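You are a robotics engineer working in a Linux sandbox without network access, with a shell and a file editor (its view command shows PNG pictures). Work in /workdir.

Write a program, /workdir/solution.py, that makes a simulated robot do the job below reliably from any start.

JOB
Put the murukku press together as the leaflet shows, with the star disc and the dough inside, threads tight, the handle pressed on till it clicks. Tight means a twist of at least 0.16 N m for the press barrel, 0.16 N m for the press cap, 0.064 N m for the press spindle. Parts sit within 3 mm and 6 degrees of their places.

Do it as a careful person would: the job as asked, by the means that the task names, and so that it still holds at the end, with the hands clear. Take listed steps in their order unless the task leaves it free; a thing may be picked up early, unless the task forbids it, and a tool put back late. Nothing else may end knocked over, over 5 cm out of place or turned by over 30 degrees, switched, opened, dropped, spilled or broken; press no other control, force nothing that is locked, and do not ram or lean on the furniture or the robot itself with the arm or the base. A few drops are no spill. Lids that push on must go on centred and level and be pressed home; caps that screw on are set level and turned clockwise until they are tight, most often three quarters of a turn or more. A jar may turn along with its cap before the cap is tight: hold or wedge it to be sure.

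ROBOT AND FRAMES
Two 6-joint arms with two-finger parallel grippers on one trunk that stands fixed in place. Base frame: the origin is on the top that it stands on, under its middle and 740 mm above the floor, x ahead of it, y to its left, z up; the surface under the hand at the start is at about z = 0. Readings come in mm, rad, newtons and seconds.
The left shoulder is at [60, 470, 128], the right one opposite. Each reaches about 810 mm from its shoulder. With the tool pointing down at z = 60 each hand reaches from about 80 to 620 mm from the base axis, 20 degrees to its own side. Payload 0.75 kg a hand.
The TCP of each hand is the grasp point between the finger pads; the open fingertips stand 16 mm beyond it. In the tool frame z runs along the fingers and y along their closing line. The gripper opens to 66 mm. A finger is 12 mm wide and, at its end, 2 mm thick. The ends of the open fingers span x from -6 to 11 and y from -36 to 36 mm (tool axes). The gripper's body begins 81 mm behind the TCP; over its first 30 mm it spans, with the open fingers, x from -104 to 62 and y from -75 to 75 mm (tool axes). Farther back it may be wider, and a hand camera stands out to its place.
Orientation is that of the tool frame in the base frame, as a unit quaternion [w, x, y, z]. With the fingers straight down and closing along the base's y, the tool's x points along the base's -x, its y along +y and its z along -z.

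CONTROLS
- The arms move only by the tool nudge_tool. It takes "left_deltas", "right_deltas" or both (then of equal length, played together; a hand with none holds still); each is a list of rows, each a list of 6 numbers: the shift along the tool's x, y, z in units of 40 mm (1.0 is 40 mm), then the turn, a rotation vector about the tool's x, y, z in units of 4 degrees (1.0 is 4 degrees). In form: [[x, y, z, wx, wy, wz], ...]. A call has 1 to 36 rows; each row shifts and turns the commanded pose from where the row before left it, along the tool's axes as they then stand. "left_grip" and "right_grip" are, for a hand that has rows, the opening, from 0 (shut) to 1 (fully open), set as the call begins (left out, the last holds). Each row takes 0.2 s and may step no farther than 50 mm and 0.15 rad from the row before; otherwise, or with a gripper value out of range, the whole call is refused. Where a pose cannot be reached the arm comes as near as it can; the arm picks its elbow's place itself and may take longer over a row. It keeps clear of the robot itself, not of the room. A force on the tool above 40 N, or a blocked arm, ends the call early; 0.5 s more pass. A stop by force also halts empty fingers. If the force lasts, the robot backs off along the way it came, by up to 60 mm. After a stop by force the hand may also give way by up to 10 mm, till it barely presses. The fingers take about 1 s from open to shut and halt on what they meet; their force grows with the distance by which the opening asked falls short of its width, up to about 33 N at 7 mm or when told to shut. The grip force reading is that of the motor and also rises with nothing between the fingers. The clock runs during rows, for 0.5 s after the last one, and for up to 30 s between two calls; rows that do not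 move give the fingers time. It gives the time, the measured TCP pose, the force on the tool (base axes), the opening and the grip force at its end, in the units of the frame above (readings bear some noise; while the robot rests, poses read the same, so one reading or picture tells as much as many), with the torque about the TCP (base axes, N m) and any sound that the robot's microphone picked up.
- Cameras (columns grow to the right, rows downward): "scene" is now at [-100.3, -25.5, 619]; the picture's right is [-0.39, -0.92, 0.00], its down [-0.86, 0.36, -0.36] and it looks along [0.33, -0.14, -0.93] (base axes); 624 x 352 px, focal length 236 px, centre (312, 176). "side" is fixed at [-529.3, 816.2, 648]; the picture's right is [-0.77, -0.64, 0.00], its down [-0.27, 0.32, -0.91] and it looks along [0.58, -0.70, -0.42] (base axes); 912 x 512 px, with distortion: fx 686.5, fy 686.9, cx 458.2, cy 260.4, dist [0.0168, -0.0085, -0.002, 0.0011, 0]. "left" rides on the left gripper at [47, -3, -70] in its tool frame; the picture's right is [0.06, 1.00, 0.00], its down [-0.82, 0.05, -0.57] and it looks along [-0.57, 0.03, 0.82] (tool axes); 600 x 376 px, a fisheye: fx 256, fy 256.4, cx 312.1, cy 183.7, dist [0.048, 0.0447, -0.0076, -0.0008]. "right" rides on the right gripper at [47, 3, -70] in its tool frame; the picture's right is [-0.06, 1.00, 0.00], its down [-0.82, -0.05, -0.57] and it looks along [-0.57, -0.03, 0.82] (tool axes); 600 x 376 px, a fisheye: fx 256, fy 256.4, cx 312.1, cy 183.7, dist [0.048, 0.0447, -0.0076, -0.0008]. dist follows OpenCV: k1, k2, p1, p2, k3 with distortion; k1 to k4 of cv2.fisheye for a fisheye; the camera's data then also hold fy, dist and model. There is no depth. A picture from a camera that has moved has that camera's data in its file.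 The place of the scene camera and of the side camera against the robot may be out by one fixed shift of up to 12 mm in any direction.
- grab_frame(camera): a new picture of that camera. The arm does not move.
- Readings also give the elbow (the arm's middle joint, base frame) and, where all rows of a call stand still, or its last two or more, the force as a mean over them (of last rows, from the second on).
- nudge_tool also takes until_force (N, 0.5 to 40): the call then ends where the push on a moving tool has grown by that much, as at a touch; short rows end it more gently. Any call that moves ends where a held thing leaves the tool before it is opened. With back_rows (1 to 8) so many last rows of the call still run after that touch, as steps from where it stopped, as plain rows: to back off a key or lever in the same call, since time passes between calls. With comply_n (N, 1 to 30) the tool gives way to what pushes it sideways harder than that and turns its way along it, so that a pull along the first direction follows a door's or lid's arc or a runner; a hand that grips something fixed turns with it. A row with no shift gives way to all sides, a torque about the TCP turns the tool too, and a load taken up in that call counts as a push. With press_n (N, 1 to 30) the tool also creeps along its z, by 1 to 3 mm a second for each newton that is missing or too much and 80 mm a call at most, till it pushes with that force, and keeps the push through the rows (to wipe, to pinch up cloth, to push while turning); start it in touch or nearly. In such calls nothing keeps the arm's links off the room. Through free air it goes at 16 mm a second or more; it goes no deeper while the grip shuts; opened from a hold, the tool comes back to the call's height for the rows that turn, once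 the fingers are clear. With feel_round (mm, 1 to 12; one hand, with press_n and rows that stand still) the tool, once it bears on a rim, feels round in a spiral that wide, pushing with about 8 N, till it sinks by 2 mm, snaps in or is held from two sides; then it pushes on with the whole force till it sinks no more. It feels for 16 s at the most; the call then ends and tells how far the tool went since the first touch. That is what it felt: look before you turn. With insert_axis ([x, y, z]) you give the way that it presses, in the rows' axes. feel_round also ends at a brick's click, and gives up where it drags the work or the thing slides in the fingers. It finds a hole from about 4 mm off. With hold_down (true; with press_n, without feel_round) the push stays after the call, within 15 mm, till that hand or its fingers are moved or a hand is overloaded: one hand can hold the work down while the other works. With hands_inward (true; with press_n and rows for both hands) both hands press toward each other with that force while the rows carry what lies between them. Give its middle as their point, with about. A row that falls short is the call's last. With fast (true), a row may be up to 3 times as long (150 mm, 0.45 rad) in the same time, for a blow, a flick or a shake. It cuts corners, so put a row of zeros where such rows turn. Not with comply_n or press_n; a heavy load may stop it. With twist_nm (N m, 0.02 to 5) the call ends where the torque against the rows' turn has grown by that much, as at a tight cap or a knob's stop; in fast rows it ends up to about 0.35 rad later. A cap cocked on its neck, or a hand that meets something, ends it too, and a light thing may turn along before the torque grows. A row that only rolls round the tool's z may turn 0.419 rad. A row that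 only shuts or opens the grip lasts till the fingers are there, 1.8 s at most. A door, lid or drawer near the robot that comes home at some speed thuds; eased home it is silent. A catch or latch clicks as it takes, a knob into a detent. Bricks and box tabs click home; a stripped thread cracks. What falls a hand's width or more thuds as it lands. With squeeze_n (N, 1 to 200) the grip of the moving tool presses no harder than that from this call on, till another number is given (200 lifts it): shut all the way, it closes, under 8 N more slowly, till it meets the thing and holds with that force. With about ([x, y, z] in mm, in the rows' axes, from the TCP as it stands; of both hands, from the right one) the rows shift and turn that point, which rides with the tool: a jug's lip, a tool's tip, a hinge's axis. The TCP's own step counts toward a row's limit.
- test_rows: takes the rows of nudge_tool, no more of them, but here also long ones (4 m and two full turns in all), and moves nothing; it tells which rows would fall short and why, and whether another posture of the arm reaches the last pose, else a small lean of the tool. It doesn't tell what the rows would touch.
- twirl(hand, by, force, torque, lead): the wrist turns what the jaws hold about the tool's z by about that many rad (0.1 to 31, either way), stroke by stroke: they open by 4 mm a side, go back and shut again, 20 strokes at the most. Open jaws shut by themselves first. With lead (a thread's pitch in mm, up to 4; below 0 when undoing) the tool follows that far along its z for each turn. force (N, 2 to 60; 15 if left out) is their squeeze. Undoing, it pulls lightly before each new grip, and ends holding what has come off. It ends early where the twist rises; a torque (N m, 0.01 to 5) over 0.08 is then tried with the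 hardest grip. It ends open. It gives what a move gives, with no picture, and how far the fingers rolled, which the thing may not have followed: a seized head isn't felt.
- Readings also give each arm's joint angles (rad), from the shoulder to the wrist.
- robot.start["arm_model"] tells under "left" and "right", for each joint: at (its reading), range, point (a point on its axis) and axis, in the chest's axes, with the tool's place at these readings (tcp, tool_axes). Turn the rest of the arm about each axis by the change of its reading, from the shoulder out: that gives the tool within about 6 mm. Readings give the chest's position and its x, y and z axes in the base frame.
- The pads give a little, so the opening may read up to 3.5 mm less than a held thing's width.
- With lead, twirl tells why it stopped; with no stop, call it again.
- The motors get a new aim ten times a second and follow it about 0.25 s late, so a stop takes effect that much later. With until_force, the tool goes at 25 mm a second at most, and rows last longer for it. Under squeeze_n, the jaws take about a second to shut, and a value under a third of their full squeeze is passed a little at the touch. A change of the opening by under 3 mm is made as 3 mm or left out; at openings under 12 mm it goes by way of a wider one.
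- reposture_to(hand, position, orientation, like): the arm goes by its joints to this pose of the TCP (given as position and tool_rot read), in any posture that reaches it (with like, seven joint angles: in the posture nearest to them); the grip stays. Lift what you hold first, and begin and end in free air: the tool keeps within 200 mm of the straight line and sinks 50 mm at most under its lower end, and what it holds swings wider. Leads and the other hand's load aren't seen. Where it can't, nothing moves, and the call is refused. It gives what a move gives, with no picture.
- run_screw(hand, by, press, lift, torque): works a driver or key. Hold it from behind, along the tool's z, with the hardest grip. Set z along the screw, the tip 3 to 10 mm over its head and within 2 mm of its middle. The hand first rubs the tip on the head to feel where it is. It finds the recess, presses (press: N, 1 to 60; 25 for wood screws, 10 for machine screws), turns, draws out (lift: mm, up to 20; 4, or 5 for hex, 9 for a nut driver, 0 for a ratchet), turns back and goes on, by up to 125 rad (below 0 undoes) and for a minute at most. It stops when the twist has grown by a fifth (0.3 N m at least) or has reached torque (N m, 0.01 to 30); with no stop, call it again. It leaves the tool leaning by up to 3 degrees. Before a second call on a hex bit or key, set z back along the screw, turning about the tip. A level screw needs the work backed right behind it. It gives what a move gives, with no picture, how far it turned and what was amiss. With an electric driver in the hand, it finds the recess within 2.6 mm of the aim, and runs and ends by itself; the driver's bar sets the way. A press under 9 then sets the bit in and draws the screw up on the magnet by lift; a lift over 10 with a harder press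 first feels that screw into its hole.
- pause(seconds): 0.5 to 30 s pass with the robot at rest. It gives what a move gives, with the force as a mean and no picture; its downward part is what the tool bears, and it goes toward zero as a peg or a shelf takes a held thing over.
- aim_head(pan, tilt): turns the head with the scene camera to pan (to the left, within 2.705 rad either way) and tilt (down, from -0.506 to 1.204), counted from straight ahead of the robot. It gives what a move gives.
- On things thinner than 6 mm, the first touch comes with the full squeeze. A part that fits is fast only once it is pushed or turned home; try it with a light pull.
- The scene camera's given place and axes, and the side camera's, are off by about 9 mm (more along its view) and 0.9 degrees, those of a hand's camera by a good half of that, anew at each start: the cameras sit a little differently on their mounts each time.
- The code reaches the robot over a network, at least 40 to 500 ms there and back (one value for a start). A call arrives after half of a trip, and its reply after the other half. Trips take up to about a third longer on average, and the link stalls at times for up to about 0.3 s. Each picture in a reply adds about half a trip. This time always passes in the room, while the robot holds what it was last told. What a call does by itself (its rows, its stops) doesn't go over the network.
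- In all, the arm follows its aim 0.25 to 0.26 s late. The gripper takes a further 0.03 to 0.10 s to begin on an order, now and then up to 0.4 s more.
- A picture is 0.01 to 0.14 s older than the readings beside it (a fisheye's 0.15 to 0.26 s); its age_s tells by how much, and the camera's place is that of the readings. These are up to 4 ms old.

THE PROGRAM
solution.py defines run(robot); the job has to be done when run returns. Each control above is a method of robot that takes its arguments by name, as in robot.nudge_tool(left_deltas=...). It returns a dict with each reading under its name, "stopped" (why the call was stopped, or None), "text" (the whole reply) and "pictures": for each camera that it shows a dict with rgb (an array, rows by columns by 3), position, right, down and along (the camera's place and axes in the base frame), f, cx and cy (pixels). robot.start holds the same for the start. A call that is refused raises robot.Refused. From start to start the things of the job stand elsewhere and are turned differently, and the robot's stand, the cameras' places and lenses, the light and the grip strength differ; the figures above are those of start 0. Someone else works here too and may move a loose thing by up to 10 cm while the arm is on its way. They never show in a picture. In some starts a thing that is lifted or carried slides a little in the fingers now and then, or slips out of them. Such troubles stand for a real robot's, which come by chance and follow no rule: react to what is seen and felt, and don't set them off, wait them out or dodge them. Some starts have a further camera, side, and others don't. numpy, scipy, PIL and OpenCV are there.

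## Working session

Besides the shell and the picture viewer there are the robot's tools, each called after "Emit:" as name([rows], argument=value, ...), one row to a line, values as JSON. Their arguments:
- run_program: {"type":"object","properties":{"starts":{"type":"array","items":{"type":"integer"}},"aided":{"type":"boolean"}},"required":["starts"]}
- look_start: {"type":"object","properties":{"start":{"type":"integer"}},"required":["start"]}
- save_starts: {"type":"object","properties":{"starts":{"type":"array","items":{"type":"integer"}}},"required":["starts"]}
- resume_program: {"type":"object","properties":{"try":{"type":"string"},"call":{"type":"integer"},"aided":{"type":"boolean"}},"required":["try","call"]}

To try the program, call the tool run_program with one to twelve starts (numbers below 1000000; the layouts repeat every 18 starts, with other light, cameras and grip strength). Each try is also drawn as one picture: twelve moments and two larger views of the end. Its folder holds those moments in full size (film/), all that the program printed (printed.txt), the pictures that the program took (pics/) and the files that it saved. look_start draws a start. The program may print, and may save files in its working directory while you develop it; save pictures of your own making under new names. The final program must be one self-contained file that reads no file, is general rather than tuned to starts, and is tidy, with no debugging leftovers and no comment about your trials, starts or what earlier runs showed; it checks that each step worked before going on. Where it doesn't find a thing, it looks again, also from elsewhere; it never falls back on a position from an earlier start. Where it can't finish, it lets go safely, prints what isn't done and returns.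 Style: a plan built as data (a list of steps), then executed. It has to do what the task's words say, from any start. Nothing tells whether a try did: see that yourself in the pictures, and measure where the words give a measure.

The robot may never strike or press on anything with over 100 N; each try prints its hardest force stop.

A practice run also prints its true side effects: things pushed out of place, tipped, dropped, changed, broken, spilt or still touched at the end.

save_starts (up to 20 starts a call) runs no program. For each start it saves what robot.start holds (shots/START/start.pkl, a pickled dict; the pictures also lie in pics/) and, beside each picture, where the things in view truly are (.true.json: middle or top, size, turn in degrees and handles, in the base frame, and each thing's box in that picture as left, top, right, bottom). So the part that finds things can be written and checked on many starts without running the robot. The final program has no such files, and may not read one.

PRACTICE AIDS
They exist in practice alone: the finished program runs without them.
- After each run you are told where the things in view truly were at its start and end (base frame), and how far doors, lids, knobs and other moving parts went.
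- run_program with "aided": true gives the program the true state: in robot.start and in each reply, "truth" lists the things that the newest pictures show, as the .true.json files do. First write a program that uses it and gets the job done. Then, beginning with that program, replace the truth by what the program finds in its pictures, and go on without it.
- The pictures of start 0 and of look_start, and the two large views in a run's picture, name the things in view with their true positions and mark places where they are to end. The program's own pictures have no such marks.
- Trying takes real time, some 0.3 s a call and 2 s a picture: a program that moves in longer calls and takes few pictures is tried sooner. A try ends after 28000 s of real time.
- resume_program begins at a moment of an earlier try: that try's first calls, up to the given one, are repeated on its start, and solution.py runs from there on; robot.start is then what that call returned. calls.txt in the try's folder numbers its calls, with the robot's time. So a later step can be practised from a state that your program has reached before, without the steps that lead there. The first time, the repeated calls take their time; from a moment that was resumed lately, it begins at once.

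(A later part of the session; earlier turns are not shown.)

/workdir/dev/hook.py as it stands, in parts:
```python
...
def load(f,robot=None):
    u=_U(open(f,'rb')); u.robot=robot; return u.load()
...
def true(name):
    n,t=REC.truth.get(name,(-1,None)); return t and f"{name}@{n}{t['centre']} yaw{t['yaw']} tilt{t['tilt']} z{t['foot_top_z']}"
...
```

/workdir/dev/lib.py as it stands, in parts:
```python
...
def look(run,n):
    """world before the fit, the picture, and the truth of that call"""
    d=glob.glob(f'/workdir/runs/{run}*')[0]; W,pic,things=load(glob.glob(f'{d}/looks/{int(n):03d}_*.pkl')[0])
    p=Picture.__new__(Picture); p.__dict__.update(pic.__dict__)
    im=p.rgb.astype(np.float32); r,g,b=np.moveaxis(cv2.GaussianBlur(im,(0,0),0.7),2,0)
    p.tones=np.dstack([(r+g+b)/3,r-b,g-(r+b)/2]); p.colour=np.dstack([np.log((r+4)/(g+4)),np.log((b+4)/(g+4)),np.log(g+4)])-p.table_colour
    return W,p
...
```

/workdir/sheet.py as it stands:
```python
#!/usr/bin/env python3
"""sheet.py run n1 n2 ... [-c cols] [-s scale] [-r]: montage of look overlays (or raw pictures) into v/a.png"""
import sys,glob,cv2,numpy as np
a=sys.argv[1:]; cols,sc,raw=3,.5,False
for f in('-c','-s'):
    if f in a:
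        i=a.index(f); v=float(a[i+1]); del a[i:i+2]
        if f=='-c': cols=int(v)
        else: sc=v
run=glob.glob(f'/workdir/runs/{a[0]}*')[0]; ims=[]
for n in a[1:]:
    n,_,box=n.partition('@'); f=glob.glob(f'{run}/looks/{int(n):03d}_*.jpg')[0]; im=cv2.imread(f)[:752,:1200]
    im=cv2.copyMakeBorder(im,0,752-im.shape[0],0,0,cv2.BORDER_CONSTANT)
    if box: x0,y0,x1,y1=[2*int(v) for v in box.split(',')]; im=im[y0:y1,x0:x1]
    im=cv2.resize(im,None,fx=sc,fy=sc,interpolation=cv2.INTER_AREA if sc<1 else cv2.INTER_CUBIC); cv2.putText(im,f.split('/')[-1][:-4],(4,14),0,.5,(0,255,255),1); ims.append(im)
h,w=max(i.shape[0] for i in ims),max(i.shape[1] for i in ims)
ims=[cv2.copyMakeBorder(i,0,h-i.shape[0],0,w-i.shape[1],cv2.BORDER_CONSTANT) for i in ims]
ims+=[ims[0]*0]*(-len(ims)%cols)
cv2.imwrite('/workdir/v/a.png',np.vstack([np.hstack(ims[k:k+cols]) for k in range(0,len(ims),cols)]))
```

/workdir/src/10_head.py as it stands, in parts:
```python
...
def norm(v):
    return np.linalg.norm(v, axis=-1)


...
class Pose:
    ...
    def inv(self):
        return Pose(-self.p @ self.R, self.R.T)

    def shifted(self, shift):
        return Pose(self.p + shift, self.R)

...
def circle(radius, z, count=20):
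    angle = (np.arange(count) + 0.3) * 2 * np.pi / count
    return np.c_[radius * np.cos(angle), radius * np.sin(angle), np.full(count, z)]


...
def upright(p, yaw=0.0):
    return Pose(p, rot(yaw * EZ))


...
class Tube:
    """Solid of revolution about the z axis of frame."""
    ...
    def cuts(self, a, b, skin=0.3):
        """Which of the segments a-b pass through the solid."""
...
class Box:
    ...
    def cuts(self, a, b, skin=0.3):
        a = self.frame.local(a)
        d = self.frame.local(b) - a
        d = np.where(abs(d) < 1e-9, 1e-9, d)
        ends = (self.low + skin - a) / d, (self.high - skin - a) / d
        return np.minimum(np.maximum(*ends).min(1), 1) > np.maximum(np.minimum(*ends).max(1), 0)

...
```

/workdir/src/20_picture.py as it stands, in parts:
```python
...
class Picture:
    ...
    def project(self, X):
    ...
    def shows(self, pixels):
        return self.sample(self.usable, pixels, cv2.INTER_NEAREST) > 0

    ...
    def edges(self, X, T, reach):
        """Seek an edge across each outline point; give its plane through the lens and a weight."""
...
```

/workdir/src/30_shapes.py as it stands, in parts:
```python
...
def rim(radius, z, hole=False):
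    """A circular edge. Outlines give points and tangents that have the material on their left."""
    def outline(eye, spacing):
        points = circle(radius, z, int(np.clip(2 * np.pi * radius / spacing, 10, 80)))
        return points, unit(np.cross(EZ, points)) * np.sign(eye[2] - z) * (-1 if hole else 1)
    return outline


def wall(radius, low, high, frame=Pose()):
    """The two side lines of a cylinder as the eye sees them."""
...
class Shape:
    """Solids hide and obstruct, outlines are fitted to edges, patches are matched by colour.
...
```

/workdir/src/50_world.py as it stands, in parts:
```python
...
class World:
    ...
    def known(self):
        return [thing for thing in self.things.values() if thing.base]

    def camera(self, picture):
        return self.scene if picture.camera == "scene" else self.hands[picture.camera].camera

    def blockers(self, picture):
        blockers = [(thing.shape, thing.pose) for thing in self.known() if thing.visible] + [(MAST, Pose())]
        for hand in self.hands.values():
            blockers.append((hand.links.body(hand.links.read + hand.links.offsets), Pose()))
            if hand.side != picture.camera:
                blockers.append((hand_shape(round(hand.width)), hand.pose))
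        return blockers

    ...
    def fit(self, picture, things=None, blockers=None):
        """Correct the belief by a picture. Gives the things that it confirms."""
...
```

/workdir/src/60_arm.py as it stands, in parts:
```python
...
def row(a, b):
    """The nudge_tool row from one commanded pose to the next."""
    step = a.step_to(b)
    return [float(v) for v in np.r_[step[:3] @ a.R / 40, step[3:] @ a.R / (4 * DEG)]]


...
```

```bash
cd /workdir && cut -c1-250 runs/017_start1/calls.log | sed -n '1,200p' | grep -v "grab_frame" | awk 'NR>0' | sed 's/nudge_tool //; s/gripper_force.*//' | tail -92; python3 sheet.py 017_start1 $(ls runs/017_start1/looks/*.jpg | sed 's/.*\///; s/_.*//' | tail -9) -c 3 -s .5
```

```text
244 {'right_deltas': 5} t=441.1 position=[106.3, -16.8, 125.3] force=[0.3, -4.7, 10.9] torque=[-0.05, -0.02, 0.0] width=57.8 
245 {'right_deltas': 16, 'twist_nm': 0.12} t=445.6 position=[105.8, -15.4, 123.6] force=[1.7, -1.1, 9.6] torque=[-0.28, 0.12, 0.04] width=57.8 
246 {'right_deltas': 5} t=447.2 position=[105.8, -15.4, 123.6] force=[0.1, -2.2, -0.1] torque=[0.22, -0.05, 0.03] width=57.8 
247 {'right_deltas': 1, 'right_grip': 1.0, 'squeeze_n': 200} t=448.2 position=[106.0, -14.6, 123.6] force=[-0.4, -0.6, 0.7] torque=[0.0, -0.01, 0.02] width=66.0 
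248 {'right_deltas': 2} t=449.2 position=[106.0, -14.6, 123.6] force=[-0.2, -0.4, 1.2] torque=[-0.02, 0.01, 0.04] width=66.0 
249 {'right_deltas': 10} t=451.8 position=[105.0, -12.5, 151.1] force=[0.4, 0.9, 0.6] torque=[0.0, 0.01, 0.03] width=66.0 
250 {'right_deltas': 36} t=459.6 position=[104.6, -13.9, 150.2] force=[0.5, -0.7, 0.1] torque=[-0.01, 0.01, 0.02] width=66.0 
251 {'right_deltas': 33} t=466.8 position=[104.4, -12.8, 150.5] force=[0.3, -1.7, -0.7] torque=[0.0, 0.04, 0.01] width=66.0 
   LOOK looks/252_left d=[-0.  -0.1 -0.2][ 0.1 -0.   0. ] ring:0.77[3.3,1.4,0.5] MISS []
   LOOK looks/253_right d=[ 0.1 -0.5  0. ][ 0.  0. -0.] cap:0.69[,3.5,1.7,-1.2] ring:0.95[3.2,1.6,0.5] spinH:1.00 MISS []
254 {'right_deltas': 6} t=469.1 position=[106.1, -16.6, 145.7] force=[-0.1, -0.4, -1.3] torque=[-0.01, 0.0, 0.0] width=66.0 
   LOOK looks/255_right d=[-0.  -0.1 -0.3][ 0.  0. -0.] cap:0.65[,3.4,1.7,-1.3] ring:0.97[3.2,1.6,0.5] spinH:1.00 MISS []
256 {'right_deltas': 10} t=472.0 position=[102.5, -15.3, 124.8] force=[0.8, 0.8, 0.2] torque=[0.01, -0.01, 0.0] width=66.0 
257 {'right_deltas': 6} t=473.8 position=[105.9, -16.5, 124.6] force=[0.7, -1.3, -1.1] torque=[0.01, 0.03, 0.03] width=66.0 
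258 {'right_deltas': 1, 'right_grip': 0.0, 'squeeze_n': 200} t=475.3 position=[106.1, -16.6, 124.6] force=[-0.8, -1.4, -0.3] torque=[-0.01, 0.11, 0.05] width=57.5 
259 {'right_deltas': 2} t=476.3 position=[106.1, -16.6, 124.6] force=[-1.2, -0.5, 0.1] torque=[-0.02, 0.13, 0.0] width=57.5 
>>> wind_back cap  est[ -0.2   0.1 104.2] t0.3 own[ -0.2   0.1 104.2] | cap@259 [107, -12] yaw146 z106 t0 ring@259 [107, -12] yaw-115 z0 t0
260 {'right_deltas': 5} t=477.9 position=[106.2, -16.5, 124.6] force=[0.7, -3.7, 5.1] torque=[0.01, 0.17, -0.04] width=57.5 
261 {'right_deltas': 35, 'twist_nm': 0.12} t=488.1 position=[104.2, -15.0, 123.4] force=[0.0, -1.7, 6.7] torque=[0.15, 0.01, 0.05] width=57.5 
262 {'right_deltas': 5} t=489.6 position=[104.7, -15.6, 123.2] force=[1.0, -0.9, -0.3] torque=[0.42, -0.13, 0.03] width=57.5 
263 {'right_deltas': 1, 'right_grip': 1.0, 'squeeze_n': 200} t=490.6 position=[104.6, -15.7, 123.2] force=[-0.3, 0.3, -0.2] torque=[-0.06, 0.01, 0.04] width=66.0 
264 {'right_deltas': 2} t=491.6 position=[104.6, -15.7, 123.2] force=[-0.4, 1.3, -0.2] torque=[-0.03, 0.02, 0.07] width=66.0 
265 {'right_deltas': 10} t=494.2 position=[104.6, -13.7, 147.2] force=[0.6, 1.5, -0.4] torque=[0.02, 0.0, 0.0] width=66.0 
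266 {'right_deltas': 36} t=502.0 position=[103.9, -15.5, 145.7] force=[1.2, 1.8, -0.7] torque=[-0.03, 0.03, -0.03] width=66.0 
267 {'right_deltas': 33} t=509.2 position=[104.3, -14.6, 147.7] force=[0.2, -1.4, -0.4] torque=[-0.05, 0.03, -0.04] width=66.0 
   LOOK looks/268_left d=[-0.1 -0.1  0. ][ 0.1 -0.   0. ] ring:0.81[2.8,1.3,0.5] MISS []
   LOOK looks/269_right d=[-0.  -0.2 -0.4][ 0.   0.  -0.1] cap:0.66[,3.,,1.4,-0.7] ring:0.96[2.7,1.2,0.5] spinH:1.00 MISS []
270 {'right_deltas': 5} t=511.3 position=[103.2, -13.5, 145.1] force=[0.1, 3.2, 1.0] torque=[-0.01, -0.01, -0.02] width=66.0 
271 {'right_deltas': 5} t=512.9 position=[103.0, -16.6, 145.0] force=[-0.1, 1.1, -0.7] torque=[0.02, 0.0, 0.03] width=66.0 
272 {'right_deltas': 5} t=514.5 position=[103.0, -17.0, 145.0] force=[0.1, -2.1, -0.6] torque=[0.01, 0.0, 0.03] width=66.0 
273 {'right_deltas': 5} t=516.1 position=[103.0, -16.9, 145.4] force=[-1.1, -1.9, -2.0] torque=[0.01, 0.02, 0.0] width=66.0 
274 {'right_deltas': 5} t=517.7 position=[104.6, -16.9, 145.6] force=[1.3, -1.1, 0.0] torque=[-0.04, 0.02, 0.06] width=66.0 
275 {'right_deltas': 5} t=519.3 position=[103.2, -16.6, 145.6] force=[0.5, -0.7, -1.1] torque=[0.04, -0.05, -0.01] width=66.0 
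   LOOK looks/276_right d=[-0.  -0.1 -0.2][ 0. -0.  0.] cap:0.62[,3.1,1.4,-0.8] ring:0.97[2.7,1.2,0.5] spinH:1.00 MISS []
277 {'right_deltas': 10} t=522.2 position=[103.5, -15.6, 122.5] force=[-0.3, 1.2, 0.4] torque=[0.01, -0.02, 0.0] width=66.0 
278 {'right_deltas': 1, 'right_grip': 0.0, 'squeeze_n': 200} t=523.6 position=[103.7, -15.5, 122.5] force=[0.6, 2.5, 1.0] torque=[-0.06, 0.08, 0.0] width=58.1 
279 {'right_deltas': 2} t=524.6 position=[103.8, -15.4, 122.5] force=[1.2, 2.0, 1.8] torque=[-0.03, 0.03, -0.02] width=58.1 
>>> wind_back cap  est[  0.   -0.1 102.7] t0.2 own[  0.   -0.1 102.7] | cap@279 [105, -11] yaw-146 z104 t0 ring@279 [105, -11] yaw-120 z0 t0
280 {'right_deltas': 5} t=526.2 position=[103.8, -15.5, 122.4] force=[0.5, -2.6, 1.5] torque=[0.0, 0.04, -0.03] width=58.1 
281 {'right_deltas': 34, 'twist_nm': 0.12} t=536.3 position=[103.7, -14.6, 120.9] force=[0.5, -1.1, -0.2] torque=[0.04, -0.03, -0.07] width=58.1 
282 {'right_deltas': 5} t=537.9 position=[103.7, -14.6, 120.7] force=[-0.3, -2.8, 11.0] torque=[-0.01, 0.06, -0.13] width=58.1 
283 {'right_deltas': 20, 'twist_nm': 0.25} t=541.4 position=[102.7, -13.5, 121.0] force=[-0.3, -1.0, 4.0] torque=[0.07, -0.01, -0.14] width=58.1 
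284 {'right_deltas': 5} t=543.0 position=[102.7, -13.6, 121.0] force=[0.0, -3.0, -0.1] torque=[0.1, -0.02, -0.02] width=58.1 
285 {'right_deltas': 1, 'right_grip': 1.0, 'squeeze_n': 200} t=544.0 position=[103.0, -13.3, 121.5] force=[0.1, -2.1, -1.1] torque=[0.02, -0.01, -0.03] width=66.0 
286 {'right_deltas': 2} t=544.9 position=[103.0, -13.3, 121.5] force=[-0.1, -1.7, -1.1] torque=[0.03, 0.05, -0.02] width=66.0 
287 {'right_deltas': 10} t=547.5 position=[102.5, -13.9, 149.0] force=[0.0, 2.1, 0.7] torque=[-0.04, 0.0, -0.02] width=66.0 
>>> screw cap 12.66038969022749 est[  0.    0.  101.1] t0.2 own[  0.    0.  101.1] | cap@287 [103, -10] yaw-86 z102 t0 ring@287 [103, -10] yaw-125 z0 t0
>>> p=[106.9  -7.8 147.9] roll=2.34 F=[0.0, 2.1, 0.7] Tz=-0.02 w=66.0
   LOOK looks/288_left d=[0.  0.2 0. ][-0.1 -0.   0. ] ring:0.81[3.4,2.1,0.5] MISS []
289 {'right_deltas': 9} t=550.2 position=[102.4, -14.8, 183.5] force=[0.2, 1.8, 0.2] torque=[-0.02, 0.05, -0.04] width=66.0 
   LOOK looks/290_right d=[ 0.3 -0.7  0. ][-0.1  0.   0.1] cap:0.73[,3.9,2.5,-0.,] spinH:0.99 spin:0.87[,4.5,2.5,-1.7] ring:0.95[3.5,2.3,0.5] MISS ['handle']
>>> cap@290 [103, -10] yaw-86 z102 t0 barr@290 [103, -10] yaw-125 z7 t0 ring@290 [103, -10] yaw-125 z0 t0
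>>> CHECKPOINT cap tight /workdir/runs/017_start1
291 {'right_deltas': 1, 'right_grip': 0.73, 'squeeze_n': 200} t=551.6 position=[102.4, -14.8, 183.5] force=[0.0, 0.9, -0.1] torque=[0.0, 0.03, -0.03] width=47.9 
292 {'right_deltas': 2} t=552.5 position=[102.4, -14.8, 183.5] force=[-1.0, 0.8, 1.0] torque=[-0.03, 0.0, -0.04] width=47.9 
293 {'right_deltas': 28} t=558.8 position=[157.1, -196.5, 140.8] force=[-0.5, 0.3, -0.6] torque=[-0.01, -0.03, 0.0] width=47.9 
   LOOK looks/294_right d=[ 0.3 -0.   0.5][-0.  -0.1  0. ] spin:0.76[,4.3,2.3,-1.7] spinH:1.00 sauc:1.00 hand:0.83[,4.2,2.4,-0.2] MISS []
295 {'right_deltas': 7} t=561.1 position=[157.6, -196.5, 116.2] force=[0.6, 1.4, -0.7] torque=[-0.01, 0.07, -0.02] width=47.9 
   LOOK looks/296_right d=[-0.   0.1  0.2][-0.  0. -0.] spin:0.63[,4.1,2.4,-1.8] spinH:1.00 sauc:1.00 hand:0.90[,4.2,2.4,-0.2] MISS []
297 {'right_deltas': 8} t=563.6 position=[157.2, -196.1, 97.3] force=[0.3, 0.1, -0.5] torque=[0.0, 0.03, 0.0] width=47.9 
298 {'right_deltas': 5} t=565.2 position=[157.8, -197.5, 97.2] force=[-0.1, -0.6, -0.4] torque=[0.03, 0.03, -0.02] width=47.9 
299 {'right_deltas': 5} t=566.8 position=[157.6, -196.0, 97.2] force=[0.3, 0.1, -0.1] torque=[-0.04, 0.01, 0.0] width=47.9 
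300 {'right_deltas': 5} t=568.4 position=[157.5, -196.2, 97.2] force=[0.3, 0.3, -1.1] torque=[0.03, -0.04, -0.06] width=47.9 
301 {'right_deltas': 5} t=570.0 position=[157.6, -196.0, 97.2] force=[-0.2, 0.6, -0.3] torque=[-0.02, 0.0, -0.02] width=47.9 
302 {'right_deltas': 5} t=571.8 position=[157.2, -196.7, 97.4] force=[0.2, 0.5, -0.8] torque=[0.02, -0.07, 0.02] width=47.9 
   LOOK looks/303_right d=[0.1 0.2 0.2][ 0.1 -0.   0. ] spin:0.66[,4.3,2.2,-1.8] spinH:1.00 sauc:1.00 hand:0.67[,4.1,2.8,-0.3] MISS []
304 {'right_deltas': 5} t=573.6 position=[157.4, -197.8, 97.3] force=[-0.3, 0.1, 0.7] torque=[0.0, 0.04, -0.04] width=47.9 
305 {'right_deltas': 1, 'right_grip': 0.0, 'squeeze_n': 200} t=574.8 position=[158.0, -198.3, 97.3] force=[0.2, 1.0, -0.6] torque=[0.0, 0.04, 0.01] width=20.4 
306 {'right_deltas': 2} t=575.8 position=[158.0, -198.3, 97.3] force=[0.4, 0.3, 0.1] torque=[0.02, 0.04, 0.03] width=20.4 
307 {'right_deltas': 12} t=578.8 position=[157.8, -198.5, 136.6] force=[0.6, 0.3, -0.6] torque=[-0.02, 0.0, 0.01] width=20.4 
   LOOK looks/308_right d=[ 0.1 -0.2 -0. ][-0.1 -0.  -0. ] spin:0.65[,3.4,2.4,-2.,] spinH:1.00 sauc:1.00 hand:0.85[,4.1,2.8,-0.3] MISS []
>>> fetch spindle  est[-119.7 -153.7   48.8] t0.6 own[-0.1  1.7 86.8] | spin@308 [161, -196] yaw-78 z51 t1 ring@308 [103, -10] yaw-125 z0 t0
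>>> p=[ 164.5 -193.8  136.3] roll=0.16 F=[0.6, 0.3, -0.6] Tz=0.01 w=20.4
>>> CHECKPOINT spindle held /workdir/runs/017_start1
309 {'right_deltas': 36} t=587.0 position=[93.3, -44.0, 231.3] force=[-0.4, -3.6, -2.5] torque=[0.02, 0.02, -0.04] width=20.4 
310 {'right_deltas': 9} t=589.4 position=[87.9, -35.7, 236.6] force=[0.1, 0.0, -1.1] torque=[0.02, 0.03, -0.03] width=20.4 
   LOOK looks/311_right d=[ 0.2 -0.  -0.7][-0.   0.1 -0. ] cap:0.94[3.4,3.1,0.2] spin:0.88[,3.2,2.3,-3.4] MISS []
312 {'right_deltas': 8} t=591.9 position=[100.4, -12.2, 226.0] force=[0.6, 2.8, 0.2] torque=[-0.02, 0.03, -0.01] width=20.4 
313 {'right_deltas': 5} t=593.5 position=[102.0, -12.5, 223.7] force=[0.6, 5.4, -0.2] torque=[-0.05, 0.03, -0.02] width=20.4 
314 {'right_deltas': 5} t=595.1 position=[99.5, -14.2, 227.7] force=[1.4, 1.8, -0.7] torque=[-0.04, 0.0, -0.01] width=20.4 
315 {'right_deltas': 6} t=596.9 position=[102.0, -13.6, 228.0] force=[0.2, 1.5, 0.4] torque=[0.02, 0.03, 0.02] width=20.4 
   LOOK looks/316_right d=[-0.2 -0.1 -0.2][-0.  -0.1 -0. ] cap:0.82[3.6,3.2,0.3] spin:0.83[,3.,,2.5,-3.1] ring:0.98[3.3,3.1,0.5] MISS []
317 {'right_deltas': 8} t=599.5 position=[102.9, -14.1, 218.1] force=[0.6, -1.5, -2.0] torque=[0.02, 0.04, 0.04] width=20.4 
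318 {'right_deltas': 5} t=601.0 position=[103.1, -13.0, 218.4] force=[0.1, 1.8, -1.0] torque=[-0.02, 0.02, 0.02] width=20.4 
   LOOK looks/319_right d=[-0.1  0.1  0.1][ 0. -0. -0.] cap:0.78[3.7,3.1,0.2] spin:0.81[,2.8,3.1,-3.7] ring:0.99[3.3,2.9,0.5] MISS []
>>> bring spindle  est[  0.1  -0.2 129.3] t0.2 own[ 0.7  1.8 86.7] | spin@319 [104, -10] yaw105 z133 t1 ring@319 [103, -10] yaw-125 z0 t0
   LOOK looks/320_left d=[-0.   0.1  0. ][-0. -0.  0.] ring:0.79[3.3,2.5,0.5] MISS []
>>> p=[107.3  -7.1 216.5] roll=-2.79 F=[0.1, 1.8, -1.0] Tz=0.02 w=20.4
>>> CHECKPOINT spindle over /workdir/runs/017_start1
```

View /workdir/v/a.png

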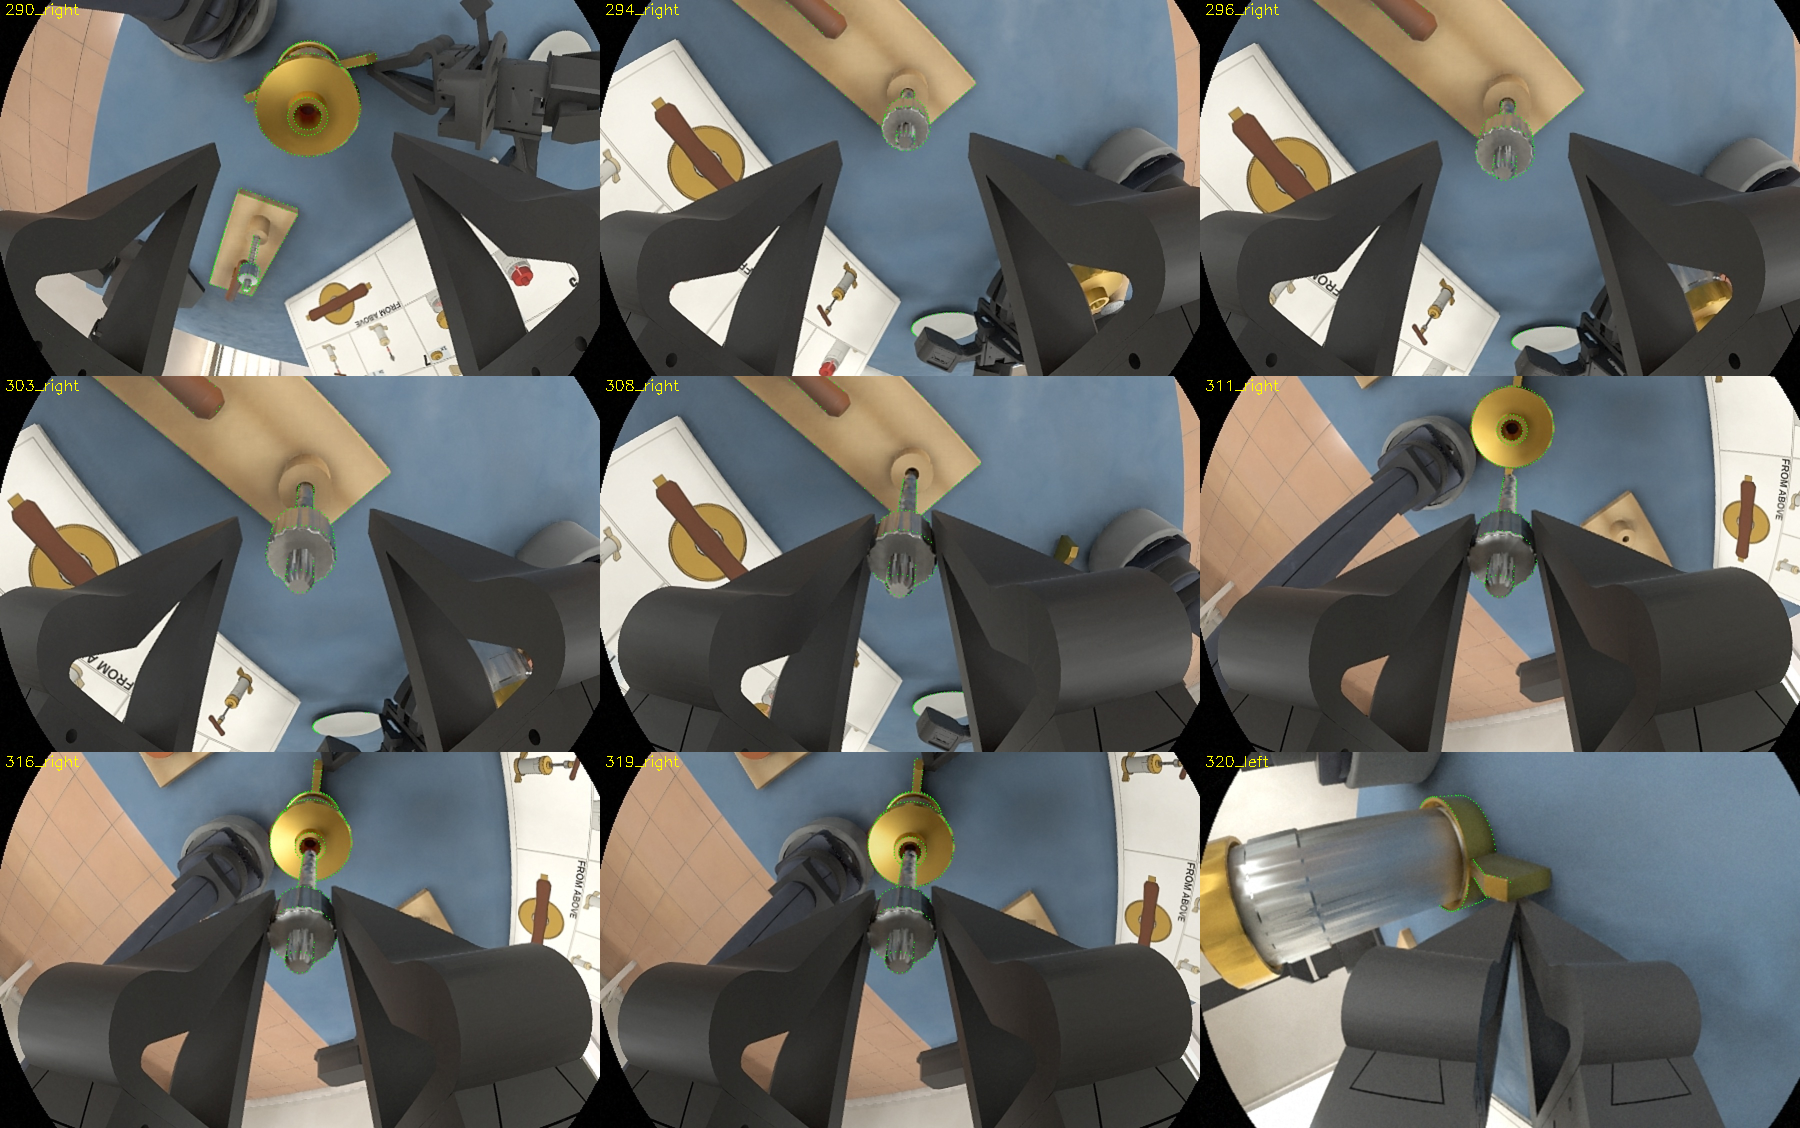

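```bash
cd /workdir && python3 - <<'E'
import json,glob
for f in glob.glob('shots/1/pics/*.true.json')[:1]+glob.glob('shots/1/pics/*scene*.true.json'):
    for t in json.load(open(f))['things']:
        if 'spindle' in t['name'] or 'handle' in t['name']: print(t)
E
cat dev/shapeba.py | head -80
python3 - <<'E'
exec(open('/workdir/dev/lib.py').read())
ims=[]
for n,box in ((303,(240,90,360,230)),(308,(240,80,360,230)),(311,(240,80,360,230)),(290,(200,170,320,310))):
    W,p=look('017',n); x0,y0,x1,y1=box
    im=cv2.resize((255*(p.rgb[y0:y1,x0:x1,::-1]/255.)**.7).astype(np.uint8),None,fx=4,fy=4,interpolation=cv2.INTER_CUBIC)
    ims.append(cv2.copyMakeBorder(im,0,600-im.shape[0],0,0,0))
cv2.imwrite('/workdir/v/a.png',np.hstack(ims))
E
```

```text
{'name': 'press spindle', 'centre': [159.0, -195.0, 63.0], 'size': [22.0, 22.0, 101.0], 'yaw': -78.0, 'tilt': 0, 'foot_top_z': [12.0, 113.0], 'box': [552, 305, 572, 364]}
{'name': 'press handle', 'centre': [183.0, -308.0, 28.0], 'size': [110.0, 18.0, 32.0], 'yaw': -78.0, 'tilt': 0, 'foot_top_z': [12.0, 45.0], 'box': [607, 370, 709, 411]}
{'name': 'spindle holder', 'centre': [175.0, -268.0, 19.0], 'size': [220.0, 80.0, 38.0], 'yaw': -78.0, 'tilt': 0, 'foot_top_z': [0.0, 38.0], 'box': [518, 355, 723, 454]}
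{'name': 'press spindle', 'centre': [159.0, -195.0, 63.0], 'size': [22.0, 22.0, 101.0], 'yaw': -78.0, 'tilt': 0, 'foot_top_z': [12.0, 113.0], 'box': [365, 179, 377, 196]}
{'name': 'press handle', 'centre': [183.0, -308.0, 28.0], 'size': [110.0, 18.0, 32.0], 'yaw': -78.0, 'tilt': 0, 'foot_top_z': [12.0, 45.0], 'box': [387, 172, 426, 190]}
{'name': 'spindle holder', 'centre': [175.0, -268.0, 19.0], 'size': [220.0, 80.0, 38.0], 'yaw': -78.0, 'tilt': 0, 'foot_top_z': [0.0, 38.0], 'box': [347, 165, 434, 217]}
import sys,pickle; sys.path.insert(0,'dev')
from posefit import *
import posefit, scipy.sparse as sp, scipy.sparse.linalg as spl
np.set_printoptions(precision=2,suppress=True,linewidth=170)
F=pickle.load(open('dev/fits.pkl','rb')); V=[]
for st in range(3): V+=load(st)
for v,f in zip(V,F): v['fit']=f['fit']; v['i']=f['i']
V=[v for v in V if v['fit'] and v['fit']['q']>.55 and (v['i']%35<23)]
# close views of the first probe
import json,glob
T0=json.load(open('shots/0/pics/000_scene.true.json'))['things']
for fn in sorted(glob.glob('runs/002_start0/pics/0[2-5]*.json')):
    d=json.load(open(fn)); d['rgb']=cv2.imread(fn[:-4]+'png')[...,::-1].copy(); h=fn.split('_')[-1][:-5]; p=Pic(d); mc,mR=true_mount(0,h); p.mask=fmask(p,66,mc,mR)
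    c0,R0=mount(h); Rt=p.R@R0.T; c=p.c+Rt@(mc-c0); TH=dict(V[0]['TH'])
    if int(fn.split('/')[-1][:3])>35: TH.pop('press piston')
    V.append(dict(p=p,st=0,TH=TH,h=h,i=-1,fit=refine(p,c,coarse(p,c,Rt@mR,TH),TH,c)))
OB={(v['st'],n):[t.copy(),R.copy(),t.copy(),R.copy()] for v in V for n,(t,R) in v['TH'].items()}
SH['mast']['f']=[['o',50,0],['|',50,0,40],['o',50,45]]
SH['press spindle']['f']=[['o',10.8,100],['o',10.8,82],['|',10.8,82,100],['|',3.8,40,80],['|',3.8,101,112],['o',15,38]]
for n in ('spindle holder','disc holder'): SH[n]['f']+=board(110 if n[0]=='s' else 125,40,0)
for rnd,L in enumerate((5,4,3,3,2.5,2,2,2)):
    idx={}
    def col(k): return idx.setdefault(k,len(idx))
    rows_=[];cols=[];vals=[];rr=[];n0=0; stat={}
    for vi,v in enumerate(V):
        p=v['p']; c,R=v['fit']['c'],v['fit']['R']; TH={n:OB[v['st'],n][:2] for n in v['TH']}
        X,T,I=model_pts(p,c,R,TH,330)
        if not len(X): continue
        m,b,off,e=p.edges((X-c)@R,T@R,L); d=np.linalg.norm(X-c,axis=1); mw=256*m@R.T/d[:,None]; r=((X-c)*mw).sum(1)
        w=np.sqrt(np.clip((b-2)/6,0,1))/(1+(r/(.3*L))**2); ii=n0+np.arange(len(X)); n0+=len(X); rr.append(r*w)
        def add(sel,k,val): rows_.append(ii[sel]); cols.append(np.full(sel.sum(),col(k))); vals.append((val*w)[sel])
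        J=np.c_[-mw,-np.cross(X-c,mw)/57.3]; al=np.ones(len(X),bool)
        for k in range(6): add(al,('v',vi,k),J[:,k])
        for n,k in set(I):
            sel=np.array([i==(n,k) for i in I]); t=TH[n][0]; D=X-t
            add(sel,('o',v['st'],n,0),mw[:,0]); add(sel,('o',v['st'],n,1),mw[:,1])
            f=SH[n]['f'][k]; stat.setdefault((n,k),[]).append(np.c_[r,b][sel])
            if f[0]=='-': add(sel,('o',v['st'],n,2),np.cross(D,mw)[:,2]/57.3); add(sel,('f',n,k//4,'z'),mw[:,2])
            else:
                add(sel,('f',n,k,'r'),(unit(D*[1,1,0])*mw).sum(1))
                if f[0]=='o': add(sel,('f',n,k,'z'),mw[:,2])
    A=sp.csr_matrix((np.concatenate(vals),(np.concatenate(rows_),np.concatenate(cols))),shape=(n0,len(idx))); H=(A.T@A).toarray(); g=A.T@np.concatenate(rr)
    for k,i in idx.items():
        if k[0]=='o':
            t,R,t0,R0=OB[k[1],k[2]]; e=np.r_[(t-t0)[:2],Rot.from_matrix(R@R0.T).as_rotvec()[2]*57.3][k[3]]; H[i,i]+=100; g[i]+=100*e
        elif k[0]=='f':
            f=SH[k[1]]['f'][k[2]*(4 if SH[k[1]]['f'][k[2]][0]=='-' else 1)]; z=f[2] if f[0]=='o' else f[1][2] if f[0]=='-' else None
            H[i,i]+=1e5 if k[3]=='z' and z==0 else 3
        else: H[i,i]+=.02
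    x=-np.linalg.solve(H,g)
    for k,i in idx.items():
        if k[0]=='v':
            f=V[k[1]]['fit']
            if k[2]<3: f['c']=f['c']+np.eye(3)[k[2]]*x[i]
            else: f['R']=rv(np.eye(3)[k[2]-3]*x[i]/57.3)@f['R']
        elif k[0]=='o':
            o=OB[k[1],k[2]]
            if k[3]<2: o[0][k[3]]+=x[i]
            else: o[1]=rv([0,0,x[i]/57.3])@o[1]
        elif SH[k[1]]['f'][k[2]][0]=='-':
            if k[2]==0:
                for f in SH[k[1]]['f'][:4]: f[1]=f[1][:2]+(f[1][2]+x[i],); f[2]=f[2][:2]+(f[2][2]+x[i],)
        else:
            f=SH[k[1]]['f'][k[2]]
            if k[3]=='r': f[1]+=x[i]
            elif f[2]!=0: f[2]+=x[i]
    if rnd==2:
        SH['mast']['s'][0]=('t',0,SH['mast']['f'][0][1]-1,0,SH['mast']['f'][2][2]-1)
    for n in SH:
        SH[n]['s']=[s for s in SH[n]['s']]
for (n,k),s in sorted(stat.items()):
    s=np.vstack(s); f=SH[n]['f'][k]; print(n,f[0],np.array(f[1:]).ravel(),len(s),'inl %.2f med|r| %.2f b %.0f'%((abs(s[:,0])<.7).mean(),np.median(abs(s[:,0])),np.median(s[:,1])))
out=[]
for v in V:
    if v['i']>=0:
        TH={n:OB[v['st'],n][:2] for n in v['TH']}; v['fit']=refine(v['p'],v['fit']['c'],v['fit']['R'],TH,v['fit']['c'],(2,2)); v['TH']=TH; out.append({k:x for k,x in v.items() if k!='p'})
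pickle.dump(out,open('dev/fits2.pkl','wb')); pickle.dump((SH,OB,[(v['st'],v['h'],v['i'],v['p'].d,v['fit']['c'],v['fit']['R']) for v in V if v['fit']]),open('dev/ba.pkl','wb'))
```

View /workdir/v/a.png

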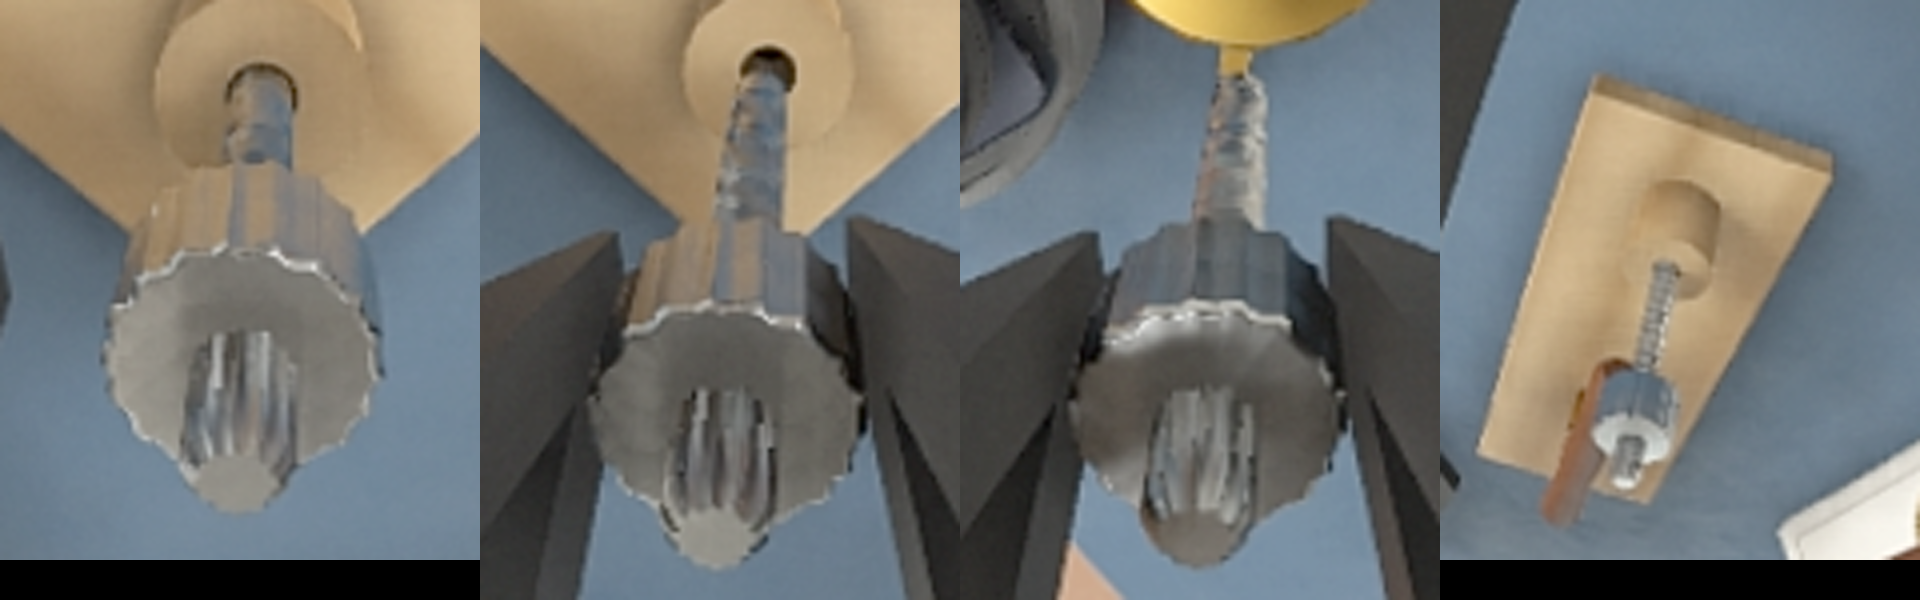

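```bash
cd /workdir && cat > dev/calib.py <<'E'
exec(open('/workdir/dev/lib.py').read())
from scipy.optimize import least_squares
def calibrate(views,features,x0,free_xy=True,reach=(4,3,2,2,1.5,1.5)):
    """views: (picture, camera pose, thing pose, blockers, group); features(x)->outlines, solids"""
    groups=sorted({v[4] for v in views}); x=np.r_[x0,np.zeros(2*len(groups))]; n=len(x0)
    def pts(x,v,sel=None,x_ref=None):
        pic,cam,pose,bl,g=v; k=n+2*groups.index(g); pose=pose.shifted(np.r_[x[k:k+2],0]); view=cam.inv()@pose; eye=view.inv().p
        outs,solids=features(x[:n]); sh=Shape(0,solids); R=[]
        for i,o in enumerate(outs):
            X,T=o(eye,0.01); R.append((view@X,T@view.R.T,X,i))
        if sel is None:
            sel=[]
            for A,T,X,i in R:
                s=pic.shows(pic.project(A))&~sh.cuts(X,eye[None],0.6) if len(X) else np.zeros(0,bool)
                for o,at in bl:
                    if len(X): into=at.inv()@pose; s&=~o.cuts(into@X,(into@eye)[None])
                sel.append(s)
        return np.vstack([r[0][s] for r,s in zip(R,sel)]),np.vstack([r[1][s] for r,s in zip(R,sel)]),sel
    for L in reach:
        data=[]
        for v in views:
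            A,T,sel=pts(x,v); data.append((sel,*v[0].edges(A,T,L)))
        def res(y):
            o=[]
            for v,(sel,pl,w) in zip(views,data):
                A,_,_=pts(y,v,sel); o.append((pl*A).sum(1)*256/norm(A)*np.sqrt(w))
            return np.concatenate(o+[0.3*(y[:n]-x0)])
        r=least_squares(res,x,loss='cauchy',f_scale=0.3*L); x=r.x
    ims=[]
    for v in views:
        A,T,_=pts(x,v); u=v[0].project(A); c=u.mean(0).astype(int); h=int(max(40,abs(u-c).max()+8)); sc=400/(2*h)
        im=cv2.warpAffine((255*(v[0].rgb[...,::-1]/255.)**.7).astype(np.uint8),np.array([[sc,0,200-c[0]*sc],[0,sc,200-c[1]*sc]]),(400,400),flags=cv2.INTER_CUBIC)
        for q in ((u-c)*sc+200)[::2]: cv2.circle(im,tuple(np.round(q).astype(int)),1,(0,255,0),-1)
        ims.append(im)
    ims+=[ims[0]*0]*(-len(ims)%4); cv2.imwrite('/workdir/v/a.png',np.vstack([np.hstack(ims[k:k+4]) for k in range(0,len(ims),4)]))
    return x[:n],x[n:],np.sqrt(np.diag(np.linalg.inv(r.jac.T@r.jac)))[:n]*0.5
def view(run,n,name,pose,group=0):
    W,p=look(run,n); W.fit(p,[t for t in W.known() if t.name!=name and t.visible and t.shape.outlines])
    return p,W.camera(p).pose,pose(W),[b for b in W.blockers(p) if b[0] is not W[name].shape],group
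E
cat > dev/c_spindle.py <<'E'
exec(open('/workdir/dev/calib.py').read())
V=[view('017',n,'spindle',lambda W:upright((*(W['spindle holder'].pose@(-75,0,0))[:2],12)),k) for k,n in enumerate((253,255,269,276,290,294,296,303))]
def F(x):
    r,z1,z0,rt,rp,rr=x
    return [rim(r,z1),rim(r,z0),wall(r+.2,z0+1,z1-1),rim(rt,101),wall(rp,z1+1,96),wall(rr,28,z0-2)],[Tube(0,r,z0,z1),Tube(0,rp,z1,97),Tube(0,rt,97,101),Tube(0,rr,0,z0)]
print(calibrate(V,F,np.array([10.7,88,73,2.7,4,4.])))
E
OMP_NUM_THREADS=1 python3 dev/c_spindle.py
```

```text
<string>:31: RuntimeWarning: Mean of empty slice.
numpy/_core/_methods.py:136: RuntimeWarning: invalid value encountered in divide
  ret = um.true_divide(
<string>:31: RuntimeWarning: invalid value encountered in cast
Traceback (most recent call last):
  File "/workdir/dev/c_spindle.py", line 6, in <module>
    print(calibrate(V,F,np.array([10.7,88,73,2.7,4,4.])))
          ~~~~~~~~~^^^^^^^^^^^^^^^^^^^^^^^^^^^^^^^^^^^^^
  File "<string>", line 31, in calibrate
ValueError: zero-size array to reduction operation maximum which has no identity
```

View /workdir/v/a.png

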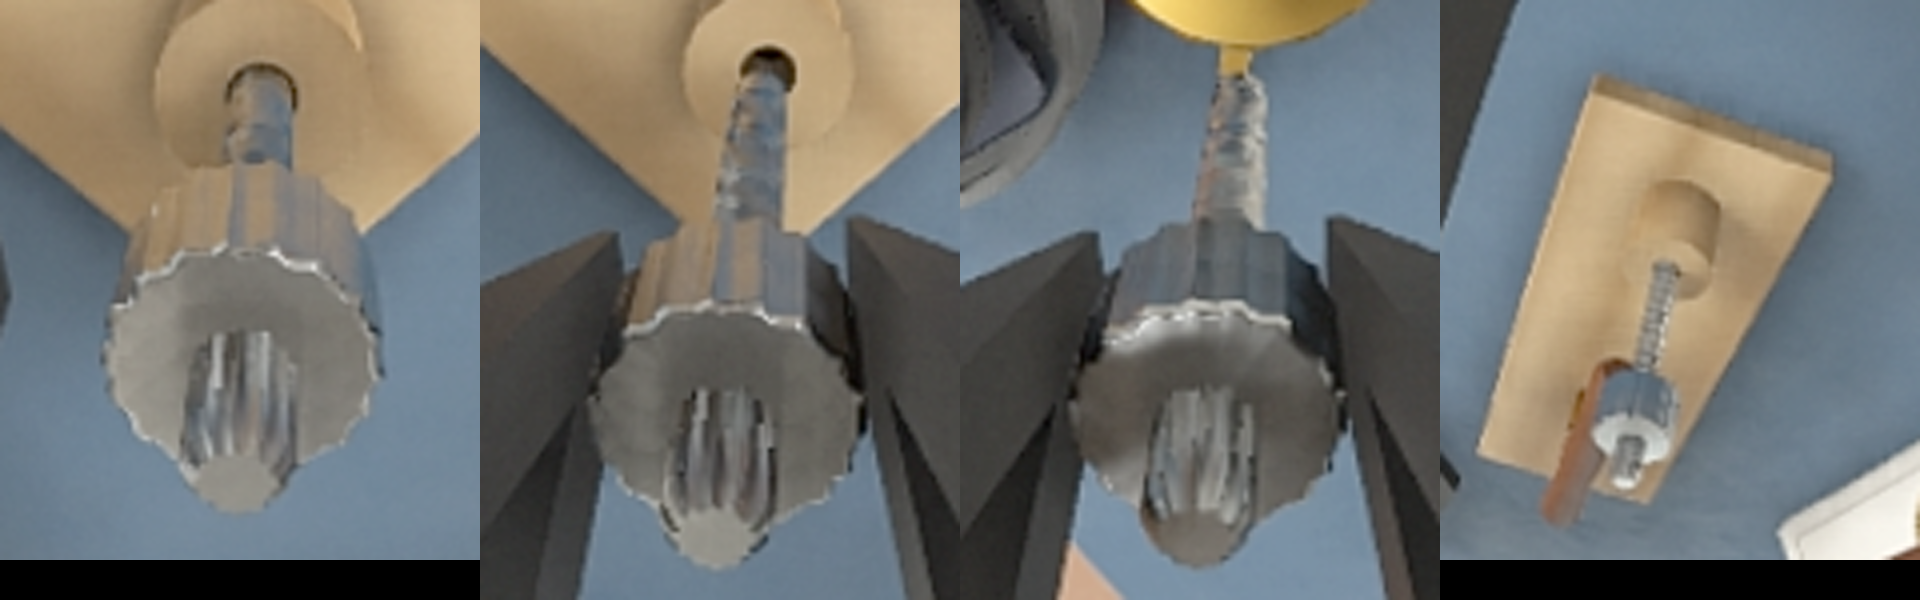

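```bash
cd /workdir && sed -i 's/enumerate((253,255,269,276,290,294,296,303))/enumerate((290,294,296,303))/; s/,12)),k)/,12)),0)/' dev/c_spindle.py && OMP_NUM_THREADS=1 python3 dev/c_spindle.py
```

```text
(array([10.8, 87.1, 72.4,  2.7,  4.1,  4. ]), array([0.4, 0.3]), array([0. , 0.1, 0.1, 0. , 0. , 0.1]))
```

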